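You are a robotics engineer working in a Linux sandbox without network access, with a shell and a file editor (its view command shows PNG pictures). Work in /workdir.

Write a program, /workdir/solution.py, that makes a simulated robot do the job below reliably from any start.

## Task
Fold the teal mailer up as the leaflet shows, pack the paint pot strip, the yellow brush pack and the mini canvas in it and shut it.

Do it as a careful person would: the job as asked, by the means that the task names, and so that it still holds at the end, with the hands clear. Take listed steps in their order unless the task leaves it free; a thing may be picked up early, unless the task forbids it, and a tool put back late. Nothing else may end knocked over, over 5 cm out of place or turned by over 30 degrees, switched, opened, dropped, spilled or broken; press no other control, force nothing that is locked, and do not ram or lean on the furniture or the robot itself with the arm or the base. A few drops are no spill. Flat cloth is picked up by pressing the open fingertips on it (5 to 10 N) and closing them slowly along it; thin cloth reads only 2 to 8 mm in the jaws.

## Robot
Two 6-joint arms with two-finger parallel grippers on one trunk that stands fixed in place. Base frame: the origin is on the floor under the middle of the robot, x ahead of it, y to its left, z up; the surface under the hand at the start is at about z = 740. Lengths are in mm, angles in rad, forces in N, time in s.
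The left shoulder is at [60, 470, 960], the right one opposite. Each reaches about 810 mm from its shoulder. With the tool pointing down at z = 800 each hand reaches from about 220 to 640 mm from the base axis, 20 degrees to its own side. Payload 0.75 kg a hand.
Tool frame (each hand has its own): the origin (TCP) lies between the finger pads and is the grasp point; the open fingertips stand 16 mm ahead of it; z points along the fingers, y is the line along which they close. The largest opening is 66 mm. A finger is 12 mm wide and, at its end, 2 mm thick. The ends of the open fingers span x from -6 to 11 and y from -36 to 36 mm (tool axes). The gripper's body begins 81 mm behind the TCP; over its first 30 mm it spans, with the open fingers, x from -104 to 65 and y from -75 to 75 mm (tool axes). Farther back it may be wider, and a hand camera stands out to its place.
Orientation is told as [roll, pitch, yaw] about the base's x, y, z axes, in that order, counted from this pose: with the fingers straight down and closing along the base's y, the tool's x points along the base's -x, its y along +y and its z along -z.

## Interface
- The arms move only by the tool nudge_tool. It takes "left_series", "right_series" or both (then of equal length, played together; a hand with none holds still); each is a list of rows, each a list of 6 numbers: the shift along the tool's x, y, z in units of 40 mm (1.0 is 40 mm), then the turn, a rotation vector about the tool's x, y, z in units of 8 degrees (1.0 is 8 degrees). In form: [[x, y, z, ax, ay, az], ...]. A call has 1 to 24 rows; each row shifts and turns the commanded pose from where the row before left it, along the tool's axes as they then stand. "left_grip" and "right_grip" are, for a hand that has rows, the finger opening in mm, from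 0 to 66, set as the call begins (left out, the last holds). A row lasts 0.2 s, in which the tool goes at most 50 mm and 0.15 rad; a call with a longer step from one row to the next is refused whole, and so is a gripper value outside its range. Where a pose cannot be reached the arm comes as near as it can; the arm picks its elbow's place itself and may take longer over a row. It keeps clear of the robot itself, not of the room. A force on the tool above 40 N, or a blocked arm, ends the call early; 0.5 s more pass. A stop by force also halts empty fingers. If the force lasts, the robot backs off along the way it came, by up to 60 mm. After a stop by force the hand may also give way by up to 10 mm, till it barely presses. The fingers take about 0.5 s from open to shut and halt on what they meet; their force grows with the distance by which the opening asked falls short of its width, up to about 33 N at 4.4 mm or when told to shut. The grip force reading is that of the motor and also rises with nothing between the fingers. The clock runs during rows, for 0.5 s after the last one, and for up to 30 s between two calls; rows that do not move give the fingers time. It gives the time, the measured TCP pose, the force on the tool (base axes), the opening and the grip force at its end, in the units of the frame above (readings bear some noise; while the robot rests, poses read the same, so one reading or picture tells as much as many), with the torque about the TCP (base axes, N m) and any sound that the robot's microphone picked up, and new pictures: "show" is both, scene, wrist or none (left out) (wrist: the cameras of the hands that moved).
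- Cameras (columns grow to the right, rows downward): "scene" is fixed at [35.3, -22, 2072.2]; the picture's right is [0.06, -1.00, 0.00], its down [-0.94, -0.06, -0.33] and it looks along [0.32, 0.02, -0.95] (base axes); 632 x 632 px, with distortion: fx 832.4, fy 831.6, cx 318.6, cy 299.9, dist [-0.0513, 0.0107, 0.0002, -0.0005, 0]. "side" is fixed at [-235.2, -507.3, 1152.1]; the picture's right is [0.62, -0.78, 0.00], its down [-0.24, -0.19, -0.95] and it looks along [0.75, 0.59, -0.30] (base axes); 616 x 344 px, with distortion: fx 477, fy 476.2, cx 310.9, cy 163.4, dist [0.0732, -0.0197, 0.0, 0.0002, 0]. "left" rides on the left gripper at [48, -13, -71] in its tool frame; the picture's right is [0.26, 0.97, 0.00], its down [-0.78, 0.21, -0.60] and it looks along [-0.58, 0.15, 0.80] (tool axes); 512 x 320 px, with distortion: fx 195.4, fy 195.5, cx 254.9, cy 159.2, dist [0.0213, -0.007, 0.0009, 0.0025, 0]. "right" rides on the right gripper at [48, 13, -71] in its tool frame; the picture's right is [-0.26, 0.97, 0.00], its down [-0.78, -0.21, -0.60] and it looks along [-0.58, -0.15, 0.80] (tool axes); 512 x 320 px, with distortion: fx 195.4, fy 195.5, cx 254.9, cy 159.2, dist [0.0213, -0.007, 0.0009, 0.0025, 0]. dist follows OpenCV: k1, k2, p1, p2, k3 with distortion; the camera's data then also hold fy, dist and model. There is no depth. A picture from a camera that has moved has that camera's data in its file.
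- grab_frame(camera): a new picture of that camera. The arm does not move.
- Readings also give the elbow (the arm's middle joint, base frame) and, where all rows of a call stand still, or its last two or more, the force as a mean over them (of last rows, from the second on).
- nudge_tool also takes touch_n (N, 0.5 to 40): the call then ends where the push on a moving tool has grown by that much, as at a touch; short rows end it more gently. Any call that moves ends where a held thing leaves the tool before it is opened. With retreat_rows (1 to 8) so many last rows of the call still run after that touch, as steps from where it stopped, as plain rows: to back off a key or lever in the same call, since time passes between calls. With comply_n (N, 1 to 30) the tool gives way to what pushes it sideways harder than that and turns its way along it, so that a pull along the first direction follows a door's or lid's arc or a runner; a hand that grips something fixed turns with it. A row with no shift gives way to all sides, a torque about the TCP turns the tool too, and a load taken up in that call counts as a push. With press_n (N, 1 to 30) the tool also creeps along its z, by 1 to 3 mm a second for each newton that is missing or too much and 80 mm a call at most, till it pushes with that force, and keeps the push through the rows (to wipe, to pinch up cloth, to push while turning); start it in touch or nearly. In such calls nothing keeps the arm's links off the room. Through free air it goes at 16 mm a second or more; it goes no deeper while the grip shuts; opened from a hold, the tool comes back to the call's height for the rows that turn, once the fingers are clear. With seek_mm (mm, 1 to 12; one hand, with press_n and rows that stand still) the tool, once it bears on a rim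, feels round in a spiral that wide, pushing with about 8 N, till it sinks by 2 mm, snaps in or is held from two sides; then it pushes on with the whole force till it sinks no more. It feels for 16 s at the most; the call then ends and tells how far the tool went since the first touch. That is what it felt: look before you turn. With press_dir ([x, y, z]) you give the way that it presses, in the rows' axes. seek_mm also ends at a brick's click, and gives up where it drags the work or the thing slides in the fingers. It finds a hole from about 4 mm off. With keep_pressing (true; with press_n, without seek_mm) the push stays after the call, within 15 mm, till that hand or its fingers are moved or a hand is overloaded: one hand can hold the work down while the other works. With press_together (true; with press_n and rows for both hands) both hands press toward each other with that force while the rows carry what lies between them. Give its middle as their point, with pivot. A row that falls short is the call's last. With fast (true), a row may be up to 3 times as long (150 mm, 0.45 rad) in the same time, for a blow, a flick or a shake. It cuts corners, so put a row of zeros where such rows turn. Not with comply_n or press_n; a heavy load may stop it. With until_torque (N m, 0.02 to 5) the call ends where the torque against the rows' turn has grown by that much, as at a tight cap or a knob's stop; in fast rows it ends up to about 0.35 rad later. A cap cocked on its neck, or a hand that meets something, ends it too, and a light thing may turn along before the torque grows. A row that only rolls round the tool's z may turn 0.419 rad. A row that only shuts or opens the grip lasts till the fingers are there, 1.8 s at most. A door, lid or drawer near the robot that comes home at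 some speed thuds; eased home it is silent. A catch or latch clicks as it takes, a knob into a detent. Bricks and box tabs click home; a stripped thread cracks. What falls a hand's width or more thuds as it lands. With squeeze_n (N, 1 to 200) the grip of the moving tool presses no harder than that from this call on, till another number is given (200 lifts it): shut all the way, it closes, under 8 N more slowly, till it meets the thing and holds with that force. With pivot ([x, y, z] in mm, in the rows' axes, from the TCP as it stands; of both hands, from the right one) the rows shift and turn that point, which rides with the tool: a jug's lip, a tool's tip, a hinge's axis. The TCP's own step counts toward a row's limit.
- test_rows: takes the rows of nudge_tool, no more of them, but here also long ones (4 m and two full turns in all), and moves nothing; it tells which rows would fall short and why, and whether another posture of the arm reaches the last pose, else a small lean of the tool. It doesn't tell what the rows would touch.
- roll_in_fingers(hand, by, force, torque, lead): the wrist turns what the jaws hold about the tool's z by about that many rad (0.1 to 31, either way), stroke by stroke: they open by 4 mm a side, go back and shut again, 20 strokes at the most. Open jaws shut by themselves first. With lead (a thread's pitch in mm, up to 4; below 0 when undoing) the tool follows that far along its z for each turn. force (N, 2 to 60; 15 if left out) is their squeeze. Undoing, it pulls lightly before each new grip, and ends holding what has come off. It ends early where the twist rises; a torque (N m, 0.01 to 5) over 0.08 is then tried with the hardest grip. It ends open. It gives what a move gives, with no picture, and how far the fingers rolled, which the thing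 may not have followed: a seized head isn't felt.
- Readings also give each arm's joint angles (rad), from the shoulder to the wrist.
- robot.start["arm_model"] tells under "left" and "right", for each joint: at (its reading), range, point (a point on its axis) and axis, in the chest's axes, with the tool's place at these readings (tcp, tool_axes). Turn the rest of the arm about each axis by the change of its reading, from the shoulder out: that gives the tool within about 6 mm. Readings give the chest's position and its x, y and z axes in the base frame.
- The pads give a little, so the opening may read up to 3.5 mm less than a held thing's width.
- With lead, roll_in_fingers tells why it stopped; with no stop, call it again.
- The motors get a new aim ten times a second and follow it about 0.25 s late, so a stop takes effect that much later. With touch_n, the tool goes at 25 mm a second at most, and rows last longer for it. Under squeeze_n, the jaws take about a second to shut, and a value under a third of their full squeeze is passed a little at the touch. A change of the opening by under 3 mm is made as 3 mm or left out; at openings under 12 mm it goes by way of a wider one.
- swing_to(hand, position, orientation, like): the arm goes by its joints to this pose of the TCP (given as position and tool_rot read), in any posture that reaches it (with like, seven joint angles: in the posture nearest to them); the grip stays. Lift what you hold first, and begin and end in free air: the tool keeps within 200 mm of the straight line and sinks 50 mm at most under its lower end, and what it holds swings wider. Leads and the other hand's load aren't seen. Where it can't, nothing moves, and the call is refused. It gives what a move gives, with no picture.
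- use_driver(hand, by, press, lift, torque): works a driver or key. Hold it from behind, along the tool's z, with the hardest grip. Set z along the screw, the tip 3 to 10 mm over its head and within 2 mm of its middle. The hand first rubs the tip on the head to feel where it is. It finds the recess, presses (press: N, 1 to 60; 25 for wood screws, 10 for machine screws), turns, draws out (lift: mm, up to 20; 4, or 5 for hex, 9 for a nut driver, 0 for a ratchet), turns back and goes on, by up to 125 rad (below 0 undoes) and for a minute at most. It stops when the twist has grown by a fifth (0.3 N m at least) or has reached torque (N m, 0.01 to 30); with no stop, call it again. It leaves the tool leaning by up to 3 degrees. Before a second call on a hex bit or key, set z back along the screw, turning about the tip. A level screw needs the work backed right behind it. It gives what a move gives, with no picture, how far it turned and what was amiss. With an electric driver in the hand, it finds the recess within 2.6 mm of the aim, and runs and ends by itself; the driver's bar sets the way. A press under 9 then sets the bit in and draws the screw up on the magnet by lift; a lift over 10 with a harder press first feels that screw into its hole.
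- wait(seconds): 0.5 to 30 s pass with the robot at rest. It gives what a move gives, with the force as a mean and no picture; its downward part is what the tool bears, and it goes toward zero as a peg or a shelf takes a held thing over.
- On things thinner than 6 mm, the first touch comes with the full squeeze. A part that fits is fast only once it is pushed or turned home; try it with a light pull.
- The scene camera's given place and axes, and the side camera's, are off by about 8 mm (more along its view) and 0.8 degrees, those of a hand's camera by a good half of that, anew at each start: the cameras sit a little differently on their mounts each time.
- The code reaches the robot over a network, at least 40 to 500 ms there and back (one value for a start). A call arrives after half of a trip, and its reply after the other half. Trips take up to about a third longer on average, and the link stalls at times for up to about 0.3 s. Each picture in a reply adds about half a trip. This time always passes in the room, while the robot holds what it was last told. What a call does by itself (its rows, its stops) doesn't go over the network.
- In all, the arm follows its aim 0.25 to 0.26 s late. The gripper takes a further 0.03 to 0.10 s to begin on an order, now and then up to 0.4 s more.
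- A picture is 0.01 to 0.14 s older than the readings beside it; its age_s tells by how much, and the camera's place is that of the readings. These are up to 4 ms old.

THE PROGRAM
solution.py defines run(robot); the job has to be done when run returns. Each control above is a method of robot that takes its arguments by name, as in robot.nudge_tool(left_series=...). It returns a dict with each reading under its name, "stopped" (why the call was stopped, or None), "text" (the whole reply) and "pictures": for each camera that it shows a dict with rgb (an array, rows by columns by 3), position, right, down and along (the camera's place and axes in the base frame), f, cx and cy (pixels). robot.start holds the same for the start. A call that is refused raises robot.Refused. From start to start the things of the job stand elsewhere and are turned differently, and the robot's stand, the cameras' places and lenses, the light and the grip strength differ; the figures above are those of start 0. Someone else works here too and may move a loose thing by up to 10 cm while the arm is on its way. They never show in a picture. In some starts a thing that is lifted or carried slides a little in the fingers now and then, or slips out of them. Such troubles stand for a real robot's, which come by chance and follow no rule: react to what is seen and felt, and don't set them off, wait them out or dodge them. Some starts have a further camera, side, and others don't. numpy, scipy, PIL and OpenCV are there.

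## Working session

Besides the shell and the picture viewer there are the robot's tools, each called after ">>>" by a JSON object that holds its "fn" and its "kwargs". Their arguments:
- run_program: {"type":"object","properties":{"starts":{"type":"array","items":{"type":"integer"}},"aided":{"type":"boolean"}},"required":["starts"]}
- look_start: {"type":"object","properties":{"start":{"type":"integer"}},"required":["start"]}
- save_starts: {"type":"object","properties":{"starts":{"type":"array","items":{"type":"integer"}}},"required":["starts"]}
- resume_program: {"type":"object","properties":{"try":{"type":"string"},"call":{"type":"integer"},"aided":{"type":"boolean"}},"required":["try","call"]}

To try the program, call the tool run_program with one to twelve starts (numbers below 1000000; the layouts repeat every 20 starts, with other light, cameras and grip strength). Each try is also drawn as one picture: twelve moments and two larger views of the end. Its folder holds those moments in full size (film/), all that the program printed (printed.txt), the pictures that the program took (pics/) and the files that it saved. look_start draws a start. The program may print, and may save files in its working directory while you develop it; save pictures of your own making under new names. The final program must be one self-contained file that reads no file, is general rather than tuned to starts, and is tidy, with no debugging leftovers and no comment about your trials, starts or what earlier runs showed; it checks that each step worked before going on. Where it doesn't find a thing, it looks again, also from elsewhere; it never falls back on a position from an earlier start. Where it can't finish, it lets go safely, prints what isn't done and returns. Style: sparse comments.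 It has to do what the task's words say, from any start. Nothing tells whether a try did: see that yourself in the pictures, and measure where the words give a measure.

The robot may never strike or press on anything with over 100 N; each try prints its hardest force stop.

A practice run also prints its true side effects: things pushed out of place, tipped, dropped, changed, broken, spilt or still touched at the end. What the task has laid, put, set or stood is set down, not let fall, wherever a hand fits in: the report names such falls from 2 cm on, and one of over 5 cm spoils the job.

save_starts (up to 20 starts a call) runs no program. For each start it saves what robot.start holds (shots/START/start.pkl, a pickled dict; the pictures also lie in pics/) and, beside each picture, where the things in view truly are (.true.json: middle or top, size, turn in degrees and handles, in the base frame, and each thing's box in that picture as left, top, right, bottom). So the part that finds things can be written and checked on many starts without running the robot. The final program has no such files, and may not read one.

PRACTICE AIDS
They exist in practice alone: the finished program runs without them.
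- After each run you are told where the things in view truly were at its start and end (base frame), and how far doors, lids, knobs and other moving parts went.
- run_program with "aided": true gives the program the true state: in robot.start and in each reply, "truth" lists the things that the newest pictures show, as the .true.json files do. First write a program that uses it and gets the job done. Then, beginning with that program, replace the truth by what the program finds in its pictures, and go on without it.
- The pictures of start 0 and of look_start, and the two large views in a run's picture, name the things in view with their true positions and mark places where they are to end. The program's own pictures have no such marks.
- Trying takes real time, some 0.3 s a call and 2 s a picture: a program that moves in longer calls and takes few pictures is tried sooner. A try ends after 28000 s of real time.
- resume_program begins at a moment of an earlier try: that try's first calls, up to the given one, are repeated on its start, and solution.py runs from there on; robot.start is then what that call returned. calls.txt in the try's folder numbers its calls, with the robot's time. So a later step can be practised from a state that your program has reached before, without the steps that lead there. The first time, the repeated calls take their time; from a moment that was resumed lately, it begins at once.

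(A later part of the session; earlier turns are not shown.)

>>> {"fn": "run_program", "kwargs": {"starts": [40,41,42,43,44,45,46,47], "aided": true}}

```text
start 40: the program ran to its end; ended at 1471 s after 838 calls; force stops 0; side effects: kit brushes was dropped, not set down; yellow brush pack was let fall 6 cm into its place; picture: runs/089_start40/film.png
truly, at the start (base frame, mm): teal mailer middle [363.0, 41.0, 741.0], turned -96.0 degrees; paint pot strip middle [504.0, 285.0, 749.0], turned -47.0 degrees; teal mailer inside top [367.0, 40.0, 743.0], turned -96.0 degrees; yellow brush pack middle [616.0, -268.0, 748.0], turned -93.0 degrees; mini canvas middle [518.0, -208.0, 748.0], turned -7.0 degrees; teal mailer left outer wall middle [378.0, 173.0, 741.0], turned to 0.0 degrees (shut 90.0, open 0.0); teal mailer left wall top middle [382.0, 205.0, 741.0], turned to 0.0 degrees (shut 90.0, open 0.0); teal mailer right inner wall middle [341.0, -156.0, 741.0], turned to 0.0 degrees (shut 90.0, open 0.0); teal mailer left inner wall middle [386.0, 237.0, 741.0], turned to 0.0 degrees (shut 90.0, open 0.0); teal mailer left back ear middle [467.0, 157.0, 741.0], turned to 0.0 degrees (shut 90.0, open 0.0); teal mailer left front ear middle [288.0, 177.0, 741.0], turned to -0.0 degrees (shut 90.0, open 0.0); teal mailer right wall top middle [345.0, -124.0, 741.0], turned to 0.0 degrees (shut 90.0, open 0.0); teal mailer right back ear middle [438.0, -96.0, 741.0], turned to 0.0 degrees (shut 90.0, open 0.0); teal mailer right outer wall middle [348.0, -92.0, 741.0], turned to 0.0 degrees (shut 90.0, open 0.0); teal mailer right lid wing middle [531.0, -93.0, 741.0], turned to 0.0 degrees (shut 90.0, open 0.0); teal mailer back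 wall middle [454.0, 30.0, 741.0], turned to -0.0 degrees (shut 90.0, open 0.0)
truly, at the end (base frame, mm): teal mailer middle [426.0, 10.0, 741.0], turned -92.0 degrees; paint pot strip middle [452.0, 6.0, 752.0], turned -93.0 degrees; teal mailer inside top [430.0, 10.0, 743.0], turned -92.0 degrees; yellow brush pack middle [393.0, -144.0, 783.0], turned -99.0 degrees; mini canvas middle [323.0, -452.0, 748.0], turned 180.0 degrees; teal mailer right lid wing middle [484.0, -106.0, 862.0], turned to 0.9 degrees (shut 90.0, open 0.0); teal mailer left lid wing middle [492.0, 121.0, 862.0], turned to 3.1 degrees (shut 90.0, open 0.0); teal mailer left wall top middle [430.0, 110.0, 801.0], turned to 80.5 degrees (shut 90.0, open 0.0); teal mailer right wall top middle [422.0, -90.0, 801.0], turned to 80.4 degrees (shut 90.0, open 0.0); teal mailer left front ear middle [396.0, 111.0, 770.0], turned to 89.5 degrees (shut 90.0, open 0.0); teal mailer left outer wall middle [430.0, 114.0, 771.0], turned to 89.6 degrees (shut 90.0, open 0.0); teal mailer right front ear middle [388.0, -89.0, 770.0], turned to 89.5 degrees (shut 90.0, open 0.0); teal mailer right outer wall middle [422.0, -93.0, 771.0], turned to 89.6 degrees (shut 90.0, open 0.0); teal mailer left inner wall middle [430.0, 106.0, 773.0], turned to 98.7 degrees (shut 90.0, open 0.0); teal mailer right inner wall middle [422.0, -86.0, 773.0], turned to 98.8 degrees (shut 90.0, open 0.0); teal mailer right back ear middle [456.0, -91.0, 770.0], turned to 89.5 degrees (shut 90.0, open 0.0)
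truly, parts that move: teal mailer left outer wall turns from 90 (shut) to 0 (open) degrees: 0 at the start, 0 to 90.4 on the way, 89.6 at the end; teal mailer left wall top turns from 90 (shut) to 0 (open) degrees: 0 at the start, -0.2 to 99.6 on the way, 80.5 at the end; teal mailer right inner wall turns from 90 (shut) to 0 (open) degrees: 0 at the start, 0 to 109.9 on the way, 98.8 at the end; teal mailer left inner wall turns from 90 (shut) to 0 (open) degrees: 0 at the start, 0 to 110.8 on the way, 98.7 at the end; teal mailer left back ear turns from 90 (shut) to 0 (open) degrees: 0 at the start, -76 to 150.4 on the way, 89.5 at the end; teal mailer left front ear turns from 90 (shut) to 0 (open) degrees: -0 at the start, -76.7 to 153.7 on the way, 89.5 at the end; teal mailer right wall top turns from 90 (shut) to 0 (open) degrees: 0 at the start, -0.2 to 99.6 on the way, 80.4 at the end; teal mailer right back ear turns from 90 (shut) to 0 (open) degrees: 0 at the start, -76 to 151.9 on the way, 89.5 at the end
838 HALT packing the yellow brush pack did not work

start 41: the program ran to its end; ended at 1144 s after 691 calls; force stops 0; side effects: kit paints was dropped, not set down; kit brushes was dropped, not set down; paint pot strip was let fall 7 cm into its place; yellow brush pack was let fall 6 cm into its place; picture: runs/089_start41/film.png
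truly, at the start (base frame, mm): teal mailer middle [275.0, -29.0, 741.0], turned -89.0 degrees; paint pot strip middle [431.0, 335.0, 749.0], turned 106.0 degrees; teal mailer inside top [279.0, -28.0, 743.0], turned -89.0 degrees; yellow brush pack middle [459.0, -357.0, 748.0], turned -81.0 degrees; mini canvas middle [427.0, -202.0, 748.0], turned 117.0 degrees; teal mailer right back ear middle [367.0, -154.0, 741.0], turned to 0.0 degrees (shut 90.0, open 0.0); teal mailer right inner wall middle [279.0, -227.0, 741.0], turned to 0.0 degrees (shut 90.0, open 0.0); teal mailer right wall top middle [278.0, -194.0, 741.0], turned to 0.0 degrees (shut 90.0, open 0.0); teal mailer right outer wall middle [278.0, -162.0, 741.0], turned to 0.0 degrees (shut 90.0, open 0.0); teal mailer right lid wing middle [459.0, -138.0, 741.0], turned to 0.0 degrees (shut 90.0, open 0.0); teal mailer right front ear middle [188.0, -158.0, 741.0], turned to -0.0 degrees (shut 90.0, open 0.0); teal mailer back wall middle [366.0, -27.0, 741.0], turned to -0.0 degrees (shut 90.0, open 0.0); teal mailer lid middle [455.0, -25.0, 741.0], turned to -0.0 degrees (shut 90.0, open 0.0); teal mailer left outer wall middle [272.0, 104.0, 741.0], turned to 0.0 degrees (shut 90.0, open 0.0); teal mailer left wall top middle [271.0, 137.0, 741.0], turned to 0.0 degrees (shut 90.0, open 0.0); teal mailer left back ear middle [362.0, 101.0, 741.0], turned to 0.0 degrees (shut 90.0, open 0.0)
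truly, at the end (base frame, mm): teal mailer middle [428.0, 12.0, 741.0], turned -91.0 degrees; paint pot strip middle [455.0, 17.0, 752.0], turned 89.0 degrees; teal mailer inside top [432.0, 12.0, 743.0], turned -91.0 degrees; yellow brush pack middle [402.0, -143.0, 784.0], turned -94.0 degrees; mini canvas middle [320.0, -450.0, 748.0], turned -1.0 degrees; teal mailer left lid wing middle [490.0, 125.0, 862.0], turned to 4.5 degrees (shut 90.0, open 0.0); teal mailer right lid wing middle [489.0, -103.0, 862.0], turned to 0.2 degrees (shut 90.0, open 0.0); teal mailer left wall top middle [429.0, 112.0, 801.0], turned to 80.1 degrees (shut 90.0, open 0.0); teal mailer right wall top middle [427.0, -88.0, 801.0], turned to 80.2 degrees (shut 90.0, open 0.0); teal mailer left front ear middle [395.0, 112.0, 770.0], turned to 89.6 degrees (shut 90.0, open 0.0); teal mailer right front ear middle [393.0, -88.0, 770.0], turned to 89.6 degrees (shut 90.0, open 0.0); teal mailer left outer wall middle [429.0, 115.0, 771.0], turned to 89.6 degrees (shut 90.0, open 0.0); teal mailer right outer wall middle [427.0, -92.0, 771.0], turned to 89.6 degrees (shut 90.0, open 0.0); teal mailer left inner wall middle [429.0, 108.0, 773.0], turned to 99.1 degrees (shut 90.0, open 0.0); teal mailer right inner wall middle [427.0, -85.0, 773.0], turned to 99.0 degrees (shut 90.0, open 0.0); teal mailer left back ear middle [464.0, 111.0, 770.0], turned to 89.5 degrees (shut 90.0, open 0.0)
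truly, parts that move: teal mailer right back ear turns from 90 (shut) to 0 (open) degrees: 0 at the start, -75.9 to 149.9 on the way, 89.5 at the end; teal mailer right inner wall turns from 90 (shut) to 0 (open) degrees: 0 at the start, 0 to 116.6 on the way, 99 at the end; teal mailer right wall top turns from 90 (shut) to 0 (open) degrees: 0 at the start, -0.2 to 99.6 on the way, 80.2 at the end; teal mailer right outer wall turns from 90 (shut) to 0 (open) degrees: 0 at the start, 0 to 90.4 on the way, 89.6 at the end; teal mailer right lid wing turns from 90 (shut) to 0 (open) degrees: 0 at the start, 0 to 0.2 on the way, 0.2 at the end; teal mailer right front ear turns from 90 (shut) to 0 (open) degrees: -0 at the start, -75.7 to 155 on the way, 89.6 at the end; teal mailer back wall turns from 90 (shut) to 0 (open) degrees: -0 at the start, -0.1 to 161.7 on the way, 89.4 at the end; teal mailer lid turns from 90 (shut) to 0 (open) degrees: -0 at the start, -3.8 to 9.8 on the way, 0.3 at the end
691 HALT packing the yellow brush pack did not work

start 42: the program ran to its end; ended at 1470 s after 834 calls; force stops 0; side effects: kit paints was dropped, not set down; kit brushes was dropped, not set down; paint pot strip was let fall 9 cm into its place; yellow brush pack was let fall 8 cm into its place; picture: runs/089_start42/film.png
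truly, at the start (base frame, mm): teal mailer middle [328.0, 112.0, 741.0], turned -57.0 degrees; paint pot strip middle [494.0, 516.0, 749.0], turned -46.0 degrees; teal mailer inside top [331.0, 114.0, 743.0], turned -57.0 degrees; yellow brush pack middle [499.0, -298.0, 748.0], turned -10.0 degrees; mini canvas middle [484.0, -188.0, 748.0], turned -170.0 degrees; teal mailer left lid wing middle [417.0, 307.0, 741.0], turned to 0.0 degrees (shut 90.0, open 0.0); teal mailer lid middle [479.0, 211.0, 741.0], turned to -0.0 degrees (shut 90.0, open 0.0); teal mailer left back ear middle [333.0, 268.0, 741.0], turned to 0.0 degrees (shut 90.0, open 0.0); teal mailer back wall middle [404.0, 162.0, 741.0], turned to -0.0 degrees (shut 90.0, open 0.0); teal mailer tuck flap middle [551.0, 258.0, 741.0], turned to -0.0 degrees (shut 90.0, open 0.0); teal mailer left outer wall middle [255.0, 223.0, 741.0], turned to 0.0 degrees (shut 90.0, open 0.0); teal mailer left wall top middle [237.0, 251.0, 741.0], turned to 0.0 degrees (shut 90.0, open 0.0); teal mailer right lid wing middle [542.0, 117.0, 741.0], turned to 0.0 degrees (shut 90.0, open 0.0); teal mailer left inner wall middle [219.0, 278.0, 741.0], turned to 0.0 degrees (shut 90.0, open 0.0); teal mailer right back ear middle [473.0, 55.0, 741.0], turned to 0.0 degrees (shut 90.0, open 0.0); teal mailer right front ear middle [323.0, -44.0, 741.0], turned to -0.0 degrees (shut 90.0, open 0.0)
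truly, at the end (base frame, mm): teal mailer middle [426.0, 9.0, 741.0], turned -95.0 degrees; paint pot strip middle [450.0, 16.0, 755.0], turned -96.0 degrees; teal mailer inside top [430.0, 8.0, 743.0], turned -95.0 degrees; yellow brush pack middle [400.0, 12.0, 751.0], turned -96.0 degrees; mini canvas middle [426.0, 11.0, 772.0], turned -96.0 degrees; teal mailer right wall top middle [417.0, -91.0, 801.0], turned to 80.1 degrees (shut 90.0, open 0.0); teal mailer left wall top middle [435.0, 108.0, 801.0], turned to 80.2 degrees (shut 90.0, open 0.0); teal mailer left front ear middle [401.0, 112.0, 770.0], turned to 89.5 degrees (shut 90.0, open 0.0); teal mailer right front ear middle [383.0, -88.0, 770.0], turned to 89.5 degrees (shut 90.0, open 0.0); teal mailer right outer wall middle [417.0, -94.0, 771.0], turned to 89.6 degrees (shut 90.0, open 0.0); teal mailer left outer wall middle [436.0, 112.0, 771.0], turned to 89.6 degrees (shut 90.0, open 0.0); teal mailer right inner wall middle [417.0, -87.0, 773.0], turned to 99.1 degrees (shut 90.0, open 0.0); teal mailer left inner wall middle [435.0, 105.0, 773.0], turned to 99.0 degrees (shut 90.0, open 0.0); teal mailer right lid wing middle [418.0, -83.0, 776.0], turned to 90.0 degrees (shut 90.0, open 0.0); teal mailer left lid wing middle [434.0, 100.0, 776.0], turned to 90.9 degrees (shut 90.0, open 0.0); teal mailer right back ear middle [450.0, -94.0, 769.0], turned to 89.6 degrees (shut 90.0, open 0.0)
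truly, parts that move: teal mailer left lid wing turns from 90 (shut) to 0 (open) degrees: 0 at the start, -28.8 to 157.4 on the way, 90.9 at the end; teal mailer lid turns from 90 (shut) to 0 (open) degrees: -0 at the start, -7.3 to 91 on the way, 91 at the end; teal mailer left back ear turns from 90 (shut) to 0 (open) degrees: 0 at the start, -76.6 to 153 on the way, 89.6 at the end; teal mailer back wall turns from 90 (shut) to 0 (open) degrees: -0 at the start, -0.1 to 161.9 on the way, 91.2 at the end; teal mailer tuck flap turns from 90 (shut) to 0 (open) degrees: -0 at the start, -0 to 125.8 on the way, 88.6 at the end; teal mailer left outer wall turns from 90 (shut) to 0 (open) degrees: 0 at the start, 0 to 90.4 on the way, 89.6 at the end; teal mailer left wall top turns from 90 (shut) to 0 (open) degrees: 0 at the start, -0.2 to 99.3 on the way, 80.2 at the end; teal mailer right lid wing turns from 90 (shut) to 0 (open) degrees: 0 at the start, 0 to 155.7 on the way, 90 at the end
834 FINISHED

start 43: the program ran to its end; ended at 1261 s after 745 calls; force stops 0; side effects: kit brushes was dropped, not set down; kit canvas was dropped, not set down; yellow brush pack was let fall 9 cm into its place; mini canvas was let fall 9 cm into its place; picture: runs/089_start43/film.png
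truly, at the start (base frame, mm): teal mailer middle [266.0, 21.0, 741.0], turned -76.0 degrees; paint pot strip middle [469.0, 351.0, 749.0], turned -97.0 degrees; teal mailer inside top [270.0, 22.0, 743.0], turned -76.0 degrees; yellow brush pack middle [486.0, -291.0, 748.0], turned 137.0 degrees; mini canvas middle [326.0, -336.0, 748.0], turned -29.0 degrees; teal mailer right inner wall middle [313.0, -172.0, 741.0], turned to 0.0 degrees (shut 90.0, open 0.0); teal mailer right wall top middle [305.0, -140.0, 741.0], turned to 0.0 degrees (shut 90.0, open 0.0); teal mailer right outer wall middle [297.0, -108.0, 741.0], turned to 0.0 degrees (shut 90.0, open 0.0); teal mailer left outer wall middle [234.0, 150.0, 741.0], turned to 0.0 degrees (shut 90.0, open 0.0); teal mailer back wall middle [354.0, 42.0, 741.0], turned to -0.0 degrees (shut 90.0, open 0.0); teal mailer left back ear middle [323.0, 166.0, 741.0], turned to 0.0 degrees (shut 90.0, open 0.0); teal mailer right front ear middle [209.0, -124.0, 741.0], turned to -0.0 degrees (shut 90.0, open 0.0); teal mailer right back ear middle [383.0, -81.0, 741.0], turned to 0.0 degrees (shut 90.0, open 0.0); teal mailer left wall top middle [226.0, 182.0, 741.0], turned to 0.0 degrees (shut 90.0, open 0.0); teal mailer front wall middle [178.0, -1.0, 741.0], turned to 0.0 degrees (shut 90.0, open 0.0); teal mailer left inner wall middle [219.0, 213.0, 741.0], turned to 0.0 degrees (shut 90.0, open 0.0)
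truly, at the end (base frame, mm): teal mailer middle [415.0, 8.0, 741.0], turned -91.0 degrees; paint pot strip middle [442.0, 14.0, 755.0], turned -91.0 degrees; teal mailer inside top [419.0, 8.0, 743.0], turned -91.0 degrees; yellow brush pack middle [399.0, 12.0, 751.0], turned 93.0 degrees; mini canvas middle [398.0, -40.0, 767.0], turned -93.0 degrees; teal mailer right lid wing middle [478.0, -106.0, 862.0], turned to 0.2 degrees (shut 90.0, open 0.0); teal mailer left lid wing middle [479.0, 121.0, 862.0], turned to 4.4 degrees (shut 90.0, open 0.0); teal mailer right wall top middle [413.0, -92.0, 801.0], turned to 80.4 degrees (shut 90.0, open 0.0); teal mailer left wall top middle [416.0, 109.0, 801.0], turned to 80.1 degrees (shut 90.0, open 0.0); teal mailer right front ear middle [379.0, -91.0, 770.0], turned to 89.5 degrees (shut 90.0, open 0.0); teal mailer right outer wall middle [413.0, -95.0, 771.0], turned to 89.6 degrees (shut 90.0, open 0.0); teal mailer left outer wall middle [416.0, 112.0, 771.0], turned to 89.6 degrees (shut 90.0, open 0.0); teal mailer right inner wall middle [413.0, -88.0, 773.0], turned to 98.8 degrees (shut 90.0, open 0.0); teal mailer left inner wall middle [416.0, 105.0, 773.0], turned to 99.1 degrees (shut 90.0, open 0.0); teal mailer right back ear middle [448.0, -92.0, 770.0], turned to 89.5 degrees (shut 90.0, open 0.0); teal mailer left back ear middle [451.0, 108.0, 770.0], turned to 89.5 degrees (shut 90.0, open 0.0)
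truly, parts that move: teal mailer right inner wall turns from 90 (shut) to 0 (open) degrees: 0 at the start, 0 to 117.3 on the way, 98.8 at the end; teal mailer right wall top turns from 90 (shut) to 0 (open) degrees: 0 at the start, -0.2 to 99.6 on the way, 80.4 at the end; teal mailer right outer wall turns from 90 (shut) to 0 (open) degrees: 0 at the start, 0 to 90.4 on the way, 89.6 at the end; teal mailer left outer wall turns from 90 (shut) to 0 (open) degrees: 0 at the start, 0 to 90.4 on the way, 89.6 at the end; teal mailer back wall turns from 90 (shut) to 0 (open) degrees: -0 at the start, -0.1 to 162.1 on the way, 89.1 at the end; teal mailer left back ear turns from 90 (shut) to 0 (open) degrees: 0 at the start, -78.1 to 147.4 on the way, 89.5 at the end; teal mailer right front ear turns from 90 (shut) to 0 (open) degrees: -0 at the start, -70.7 to 152.3 on the way, 89.5 at the end; teal mailer right back ear turns from 90 (shut) to 0 (open) degrees: 0 at the start, -78.1 to 152.7 on the way, 89.5 at the end
745 HALT packing the mini canvas did not work

start 44: the program ran to its end; ended at 1488 s after 783 calls; force stops 0; side effects: kit canvas was dropped, not set down; kit paints was dropped, not set down; kit brushes was dropped, not set down; paint pot strip was let fall 9 cm into its place; yellow brush pack was let fall 5 cm into its place; mini canvas was let fall 10 cm into its place; picture: runs/089_start44/film.png
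truly, at the start (base frame, mm): teal mailer middle [328.0, 43.0, 741.0], turned -63.0 degrees; paint pot strip middle [355.0, 326.0, 749.0], turned -169.0 degrees; teal mailer inside top [332.0, 45.0, 743.0], turned -63.0 degrees; yellow brush pack middle [410.0, -327.0, 748.0], turned 97.0 degrees; mini canvas middle [550.0, -226.0, 748.0], turned 8.0 degrees; teal mailer right front ear middle [306.0, -111.0, 741.0], turned to -0.0 degrees (shut 90.0, open 0.0); teal mailer right wall top middle [403.0, -105.0, 741.0], turned to 0.0 degrees (shut 90.0, open 0.0); teal mailer right inner wall middle [418.0, -134.0, 741.0], turned to 0.0 degrees (shut 90.0, open 0.0); teal mailer right outer wall middle [388.0, -75.0, 741.0], turned to 0.0 degrees (shut 90.0, open 0.0); teal mailer left outer wall middle [268.0, 162.0, 741.0], turned to 0.0 degrees (shut 90.0, open 0.0); teal mailer front wall middle [247.0, 2.0, 741.0], turned to 0.0 degrees (shut 90.0, open 0.0); teal mailer left front ear middle [191.0, 116.0, 741.0], turned to -0.0 degrees (shut 90.0, open 0.0); teal mailer left wall top middle [253.0, 191.0, 741.0], turned to 0.0 degrees (shut 90.0, open 0.0); teal mailer back wall middle [409.0, 84.0, 741.0], turned to -0.0 degrees (shut 90.0, open 0.0); teal mailer left back ear middle [351.0, 197.0, 741.0], turned to 0.0 degrees (shut 90.0, open 0.0); teal mailer left inner wall middle [238.0, 220.0, 741.0], turned to 0.0 degrees (shut 90.0, open 0.0)
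truly, at the end (base frame, mm): teal mailer middle [423.0, 18.0, 741.0], turned -91.0 degrees; paint pot strip middle [451.0, 18.0, 752.0], turned -90.0 degrees; teal mailer inside top [427.0, 17.0, 743.0], turned -91.0 degrees; yellow brush pack middle [420.0, 13.0, 751.0], turned 89.0 degrees; mini canvas middle [413.0, 21.0, 767.0], turned -89.0 degrees; teal mailer left wall top middle [425.0, 118.0, 801.0], turned to 80.5 degrees (shut 90.0, open 0.0); teal mailer right wall top middle [421.0, -83.0, 801.0], turned to 80.3 degrees (shut 90.0, open 0.0); teal mailer left outer wall middle [425.0, 121.0, 771.0], turned to 89.6 degrees (shut 90.0, open 0.0); teal mailer right front ear middle [386.0, -82.0, 770.0], turned to 89.5 degrees (shut 90.0, open 0.0); teal mailer left inner wall middle [425.0, 114.0, 773.0], turned to 98.7 degrees (shut 90.0, open 0.0); teal mailer right outer wall middle [421.0, -86.0, 771.0], turned to 89.6 degrees (shut 90.0, open 0.0); teal mailer left lid wing middle [425.0, 108.0, 776.0], turned to 93.1 degrees (shut 90.0, open 0.0); teal mailer right inner wall middle [421.0, -79.0, 773.0], turned to 99.0 degrees (shut 90.0, open 0.0); teal mailer right lid wing middle [421.0, -73.0, 776.0], turned to 92.7 degrees (shut 90.0, open 0.0); teal mailer left back ear middle [458.0, 117.0, 769.0], turned to 89.6 degrees (shut 90.0, open 0.0); teal mailer right back ear middle [454.0, -83.0, 769.0], turned to 89.6 degrees (shut 90.0, open 0.0)
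truly, parts that move: teal mailer right front ear turns from 90 (shut) to 0 (open) degrees: -0 at the start, -73.9 to 155.6 on the way, 89.5 at the end; teal mailer right wall top turns from 90 (shut) to 0 (open) degrees: 0 at the start, -0.2 to 99.6 on the way, 80.3 at the end; teal mailer right inner wall turns from 90 (shut) to 0 (open) degrees: 0 at the start, 0 to 113.3 on the way, 99 at the end; teal mailer right outer wall turns from 90 (shut) to 0 (open) degrees: 0 at the start, 0 to 90.4 on the way, 89.6 at the end; teal mailer left outer wall turns from 90 (shut) to 0 (open) degrees: 0 at the start, 0 to 90.4 on the way, 89.6 at the end; teal mailer front wall turns from 90 (shut) to 0 (open) degrees: 0 at the start, 0 to 161.5 on the way, 89.3 at the end; teal mailer left front ear turns from 90 (shut) to 0 (open) degrees: -0 at the start, -73.9 to 151 on the way, 89.5 at the end; teal mailer left wall top turns from 90 (shut) to 0 (open) degrees: 0 at the start, -0.1 to 99.2 on the way, 80.5 at the end
783 FINISHED

start 45: the program ran to its end; ended at 1451 s after 828 calls; force stops 0; side effects: none; picture: runs/089_start45/film.png
truly, at the start (base frame, mm): teal mailer middle [328.0, 46.0, 741.0], turned -78.0 degrees; paint pot strip middle [654.0, 281.0, 749.0], turned -146.0 degrees; teal mailer inside top [332.0, 47.0, 743.0], turned -78.0 degrees; yellow brush pack middle [612.0, -151.0, 748.0], turned -59.0 degrees; mini canvas middle [430.0, -272.0, 748.0], turned -96.0 degrees; teal mailer right inner wall middle [371.0, -147.0, 741.0], turned to 0.0 degrees (shut 90.0, open 0.0); teal mailer left outer wall middle [300.0, 176.0, 741.0], turned to 0.0 degrees (shut 90.0, open 0.0); teal mailer right wall top middle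 [364.0, -116.0, 741.0], turned to 0.0 degrees (shut 90.0, open 0.0); teal mailer left back ear middle [389.0, 190.0, 741.0], turned to 0.0 degrees (shut 90.0, open 0.0); teal mailer left wall top middle [293.0, 208.0, 741.0], turned to 0.0 degrees (shut 90.0, open 0.0); teal mailer back wall middle [417.0, 66.0, 741.0], turned to -0.0 degrees (shut 90.0, open 0.0); teal mailer right outer wall middle [357.0, -84.0, 741.0], turned to 0.0 degrees (shut 90.0, open 0.0); teal mailer left front ear middle [213.0, 151.0, 741.0], turned to -0.0 degrees (shut 90.0, open 0.0); teal mailer left inner wall middle [286.0, 240.0, 741.0], turned to 0.0 degrees (shut 90.0, open 0.0); teal mailer front wall middle [240.0, 27.0, 741.0], turned to 0.0 degrees (shut 90.0, open 0.0); teal mailer right front ear middle [268.0, -97.0, 741.0], turned to -0.0 degrees (shut 90.0, open 0.0)
truly, at the end (base frame, mm): teal mailer middle [419.0, 3.0, 741.0], turned -97.0 degrees; paint pot strip middle [447.0, -4.0, 752.0], turned -102.0 degrees; teal mailer inside top [423.0, 3.0, 743.0], turned -97.0 degrees; yellow brush pack middle [411.0, 6.0, 751.0], turned -97.0 degrees; mini canvas middle [427.0, 4.0, 769.0], turned -97.0 degrees; teal mailer right wall top middle [406.0, -96.0, 801.0], turned to 81.3 degrees (shut 90.0, open 0.0); teal mailer left wall top middle [431.0, 103.0, 801.0], turned to 80.8 degrees (shut 90.0, open 0.0); teal mailer left front ear middle [397.0, 107.0, 770.0], turned to 89.5 degrees (shut 90.0, open 0.0); teal mailer left outer wall middle [431.0, 106.0, 771.0], turned to 89.6 degrees (shut 90.0, open 0.0); teal mailer right outer wall middle [406.0, -99.0, 771.0], turned to 89.6 degrees (shut 90.0, open 0.0); teal mailer right front ear middle [372.0,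 -92.0, 770.0], turned to 89.5 degrees (shut 90.0, open 0.0); teal mailer left inner wall middle [430.0, 99.0, 773.0], turned to 98.4 degrees (shut 90.0, open 0.0); teal mailer right inner wall middle [407.0, -92.0, 773.0], turned to 98.0 degrees (shut 90.0, open 0.0); teal mailer left lid wing middle [430.0, 94.0, 776.0], turned to 91.6 degrees (shut 90.0, open 0.0); teal mailer right lid wing middle [407.0, -87.0, 776.0], turned to 91.6 degrees (shut 90.0, open 0.0); teal mailer right back ear middle [440.0, -100.0, 769.0], turned to 89.6 degrees (shut 90.0, open 0.0)
truly, parts that move: teal mailer right inner wall turns from 90 (shut) to 0 (open) degrees: 0 at the start, 0 to 108.5 on the way, 98 at the end; teal mailer left outer wall turns from 90 (shut) to 0 (open) degrees: 0 at the start, 0 to 90.4 on the way, 89.6 at the end; teal mailer right wall top turns from 90 (shut) to 0 (open) degrees: 0 at the start, -0.2 to 99.6 on the way, 81.3 at the end; teal mailer left back ear turns from 90 (shut) to 0 (open) degrees: 0 at the start, -75.7 to 151.1 on the way, 89.6 at the end; teal mailer left wall top turns from 90 (shut) to 0 (open) degrees: 0 at the start, -0.2 to 99.2 on the way, 80.8 at the end; teal mailer back wall turns from 90 (shut) to 0 (open) degrees: -0 at the start, -0.1 to 161.5 on the way, 91.3 at the end; teal mailer right outer wall turns from 90 (shut) to 0 (open) degrees: 0 at the start, 0 to 90.4 on the way, 89.6 at the end; teal mailer left front ear turns from 90 (shut) to 0 (open) degrees: -0 at the start, -69.2 to 151.3 on the way, 89.5 at the end
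828 FINISHED

start 46: the program ran to its end; ended at 1661 s after 870 calls; force stops 0; side effects: kit brushes was dropped, not set down; kit canvas was dropped, not set down; yellow brush pack was let fall 10 cm into its place; mini canvas was let fall 9 cm into its place; picture: runs/089_start46/film.png
truly, at the start (base frame, mm): teal mailer middle [323.0, 116.0, 741.0], turned -97.0 degrees; paint pot strip middle [722.0, 313.0, 749.0], turned 153.0 degrees; teal mailer inside top [327.0, 115.0, 743.0], turned -97.0 degrees; yellow brush pack middle [577.0, -181.0, 748.0], turned -154.0 degrees; mini canvas middle [369.0, -283.0, 748.0], turned -173.0 degrees; teal mailer left outer wall middle [341.0, 248.0, 741.0], turned to 0.0 degrees (shut 90.0, open 0.0); teal mailer left back ear middle [429.0, 230.0, 741.0], turned to 0.0 degrees (shut 90.0, open 0.0); teal mailer left wall top middle [345.0, 280.0, 741.0], turned to 0.0 degrees (shut 90.0, open 0.0); teal mailer right inner wall middle [298.0, -81.0, 741.0], turned to 0.0 degrees (shut 90.0, open 0.0); teal mailer right wall top middle [302.0, -49.0, 741.0], turned to 0.0 degrees (shut 90.0, open 0.0); teal mailer left inner wall middle [349.0, 312.0, 741.0], turned to 0.0 degrees (shut 90.0, open 0.0); teal mailer back wall middle [414.0, 104.0, 741.0], turned to -0.0 degrees (shut 90.0, open 0.0); teal mailer right outer wall middle [306.0, -16.0, 741.0], turned to 0.0 degrees (shut 90.0, open 0.0); teal mailer left front ear middle [251.0, 253.0, 741.0], turned to -0.0 degrees (shut 90.0, open 0.0); teal mailer right front ear middle [218.0, 1.0, 741.0], turned to -0.0 degrees (shut 90.0, open 0.0); teal mailer front wall middle [233.0, 127.0, 741.0], turned to 0.0 degrees (shut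 90.0, open 0.0)
truly, at the end (base frame, mm): teal mailer middle [425.0, 26.0, 741.0], turned -97.0 degrees; paint pot strip middle [450.0, 21.0, 752.0], turned -99.0 degrees; teal mailer inside top [429.0, 26.0, 743.0], turned -97.0 degrees; yellow brush pack middle [418.0, 19.0, 751.0], turned -96.0 degrees; mini canvas middle [393.0, 33.0, 762.0], turned -95.0 degrees; teal mailer right wall top middle [413.0, -73.0, 801.0], turned to 81.2 degrees (shut 90.0, open 0.0); teal mailer left wall top middle [437.0, 126.0, 801.0], turned to 80.9 degrees (shut 90.0, open 0.0); teal mailer left front ear middle [403.0, 130.0, 770.0], turned to 89.5 degrees (shut 90.0, open 0.0); teal mailer right outer wall middle [412.0, -76.0, 771.0], turned to 89.6 degrees (shut 90.0, open 0.0); teal mailer right front ear middle [379.0, -69.0, 770.0], turned to 89.5 degrees (shut 90.0, open 0.0); teal mailer right inner wall middle [413.0, -69.0, 773.0], turned to 98.0 degrees (shut 90.0, open 0.0); teal mailer right lid wing middle [413.0, -59.0, 787.0], turned to 104.8 degrees (shut 90.0, open 0.0); teal mailer left outer wall middle [438.0, 129.0, 771.0], turned to 89.6 degrees (shut 90.0, open 0.0); teal mailer left lid wing middle [434.0, 117.0, 787.0], turned to 93.3 degrees (shut 90.0, open 0.0); teal mailer right back ear middle [447.0, -77.0, 770.0], turned to 89.5 degrees (shut 90.0, open 0.0); teal mailer left inner wall middle [437.0, 122.0, 773.0], turned to 98.3 degrees (shut 90.0, open 0.0)
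truly, parts that move: teal mailer left outer wall turns from 90 (shut) to 0 (open) degrees: 0 at the start, 0 to 90.4 on the way, 89.6 at the end; teal mailer left back ear turns from 90 (shut) to 0 (open) degrees: 0 at the start, -78.5 to 151.5 on the way, 89.6 at the end; teal mailer left wall top turns from 90 (shut) to 0 (open) degrees: 0 at the start, -0.2 to 99.6 on the way, 80.9 at the end; teal mailer right inner wall turns from 90 (shut) to 0 (open) degrees: 0 at the start, 0 to 109.5 on the way, 98 at the end; teal mailer right wall top turns from 90 (shut) to 0 (open) degrees: 0 at the start, -0.2 to 99.6 on the way, 81.2 at the end; teal mailer left inner wall turns from 90 (shut) to 0 (open) degrees: 0 at the start, 0 to 110.1 on the way, 98.3 at the end; teal mailer back wall turns from 90 (shut) to 0 (open) degrees: -0 at the start, -0.1 to 162.3 on the way, 89.6 at the end; teal mailer right outer wall turns from 90 (shut) to 0 (open) degrees: 0 at the start, 0 to 90.4 on the way, 89.6 at the end
870 FINISHED

start 47: the program ran to its end; ended at 1567 s after 794 calls; force stops 1, the hardest at 40 N; side effects: kit brushes was dropped, not set down; kit canvas was dropped, not set down; yellow brush pack was let fall 8 cm into its place; mini canvas was let fall 8 cm into its place; picture: runs/089_start47/film.png
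truly, at the start (base frame, mm): teal mailer middle [312.0, -65.0, 741.0], turned -94.0 degrees; paint pot strip middle [402.0, 263.0, 749.0], turned 17.0 degrees; teal mailer inside top [316.0, -65.0, 743.0], turned -94.0 degrees; yellow brush pack middle [558.0, -398.0, 748.0], turned -39.0 degrees; mini canvas middle [417.0, -304.0, 748.0], turned -58.0 degrees; teal mailer left outer wall middle [321.0, 68.0, 741.0], turned to 0.0 degrees (shut 90.0, open 0.0); teal mailer left front ear middle [231.0, 68.0, 741.0], turned to -0.0 degrees (shut 90.0, open 0.0); teal mailer left wall top middle [324.0, 100.0, 741.0], turned to 0.0 degrees (shut 90.0, open 0.0); teal mailer left inner wall middle [326.0, 133.0, 741.0], turned to 0.0 degrees (shut 90.0, open 0.0); teal mailer front wall middle [222.0, -59.0, 741.0], turned to 0.0 degrees (shut 90.0, open 0.0); teal mailer right back ear middle [393.0, -198.0, 741.0], turned to 0.0 degrees (shut 90.0, open 0.0); teal mailer right inner wall middle [298.0, -263.0, 741.0], turned to 0.0 degrees (shut 90.0, open 0.0); teal mailer right wall top middle [300.0, -230.0, 741.0], turned to 0.0 degrees (shut 90.0, open 0.0); teal mailer left back ear middle [410.0, 56.0, 741.0], turned to 0.0 degrees (shut 90.0, open 0.0); teal mailer right outer wall middle [303.0, -198.0, 741.0], turned to 0.0 degrees (shut 90.0, open 0.0); teal mailer right lid wing middle [485.0, -191.0, 741.0], turned to 0.0 degrees (shut 90.0, open 0.0)
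truly, at the end (base frame, mm): teal mailer middle [419.0, 20.0, 741.0], turned -92.0 degrees; paint pot strip middle [441.0, 30.0, 755.0], turned 91.0 degrees; teal mailer inside top [423.0, 20.0, 743.0], turned -92.0 degrees; yellow brush pack middle [396.0, 17.0, 751.0], turned -92.0 degrees; mini canvas middle [401.0, 8.0, 767.0], turned -94.0 degrees; teal mailer left wall top middle [423.0, 120.0, 801.0], turned to 80.7 degrees (shut 90.0, open 0.0); teal mailer right wall top middle [416.0, -80.0, 801.0], turned to 80.6 degrees (shut 90.0, open 0.0); teal mailer left front ear middle [388.0, 121.0, 770.0], turned to 89.5 degrees (shut 90.0, open 0.0); teal mailer right front ear middle [382.0, -79.0, 770.0], turned to 89.5 degrees (shut 90.0, open 0.0); teal mailer left outer wall middle [423.0, 124.0, 771.0], turned to 89.6 degrees (shut 90.0, open 0.0); teal mailer right outer wall middle [416.0, -83.0, 771.0], turned to 89.6 degrees (shut 90.0, open 0.0); teal mailer left inner wall middle [423.0, 117.0, 773.0], turned to 98.5 degrees (shut 90.0, open 0.0); teal mailer right inner wall middle [416.0, -76.0, 773.0], turned to 98.6 degrees (shut 90.0, open 0.0); teal mailer left lid wing middle [422.0, 111.0, 776.0], turned to 92.3 degrees (shut 90.0, open 0.0); teal mailer right lid wing middle [416.0, -70.0, 776.0], turned to 95.6 degrees (shut 90.0, open 0.0); teal mailer right back ear middle [450.0, -81.0, 769.0], turned to 89.6 degrees (shut 90.0, open 0.0)
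truly, parts that move: teal mailer left outer wall turns from 90 (shut) to 0 (open) degrees: 0 at the start, 0 to 90.4 on the way, 89.6 at the end; teal mailer left front ear turns from 90 (shut) to 0 (open) degrees: -0 at the start, -67.9 to 153 on the way, 89.5 at the end; teal mailer left wall top turns from 90 (shut) to 0 (open) degrees: 0 at the start, -0.1 to 99.4 on the way, 80.7 at the end; teal mailer left inner wall turns from 90 (shut) to 0 (open) degrees: 0 at the start, 0 to 107 on the way, 98.5 at the end; teal mailer front wall turns from 90 (shut) to 0 (open) degrees: 0 at the start, 0 to 158.8 on the way, 89.1 at the end; teal mailer right back ear turns from 90 (shut) to 0 (open) degrees: 0 at the start, -74.4 to 150.9 on the way, 89.6 at the end; teal mailer right inner wall turns from 90 (shut) to 0 (open) degrees: 0 at the start, 0 to 121.1 on the way, 98.6 at the end; teal mailer right wall top turns from 90 (shut) to 0 (open) degrees: 0 at the start, -0.2 to 99.6 on the way, 80.6 at the end
794 FINISHED
```

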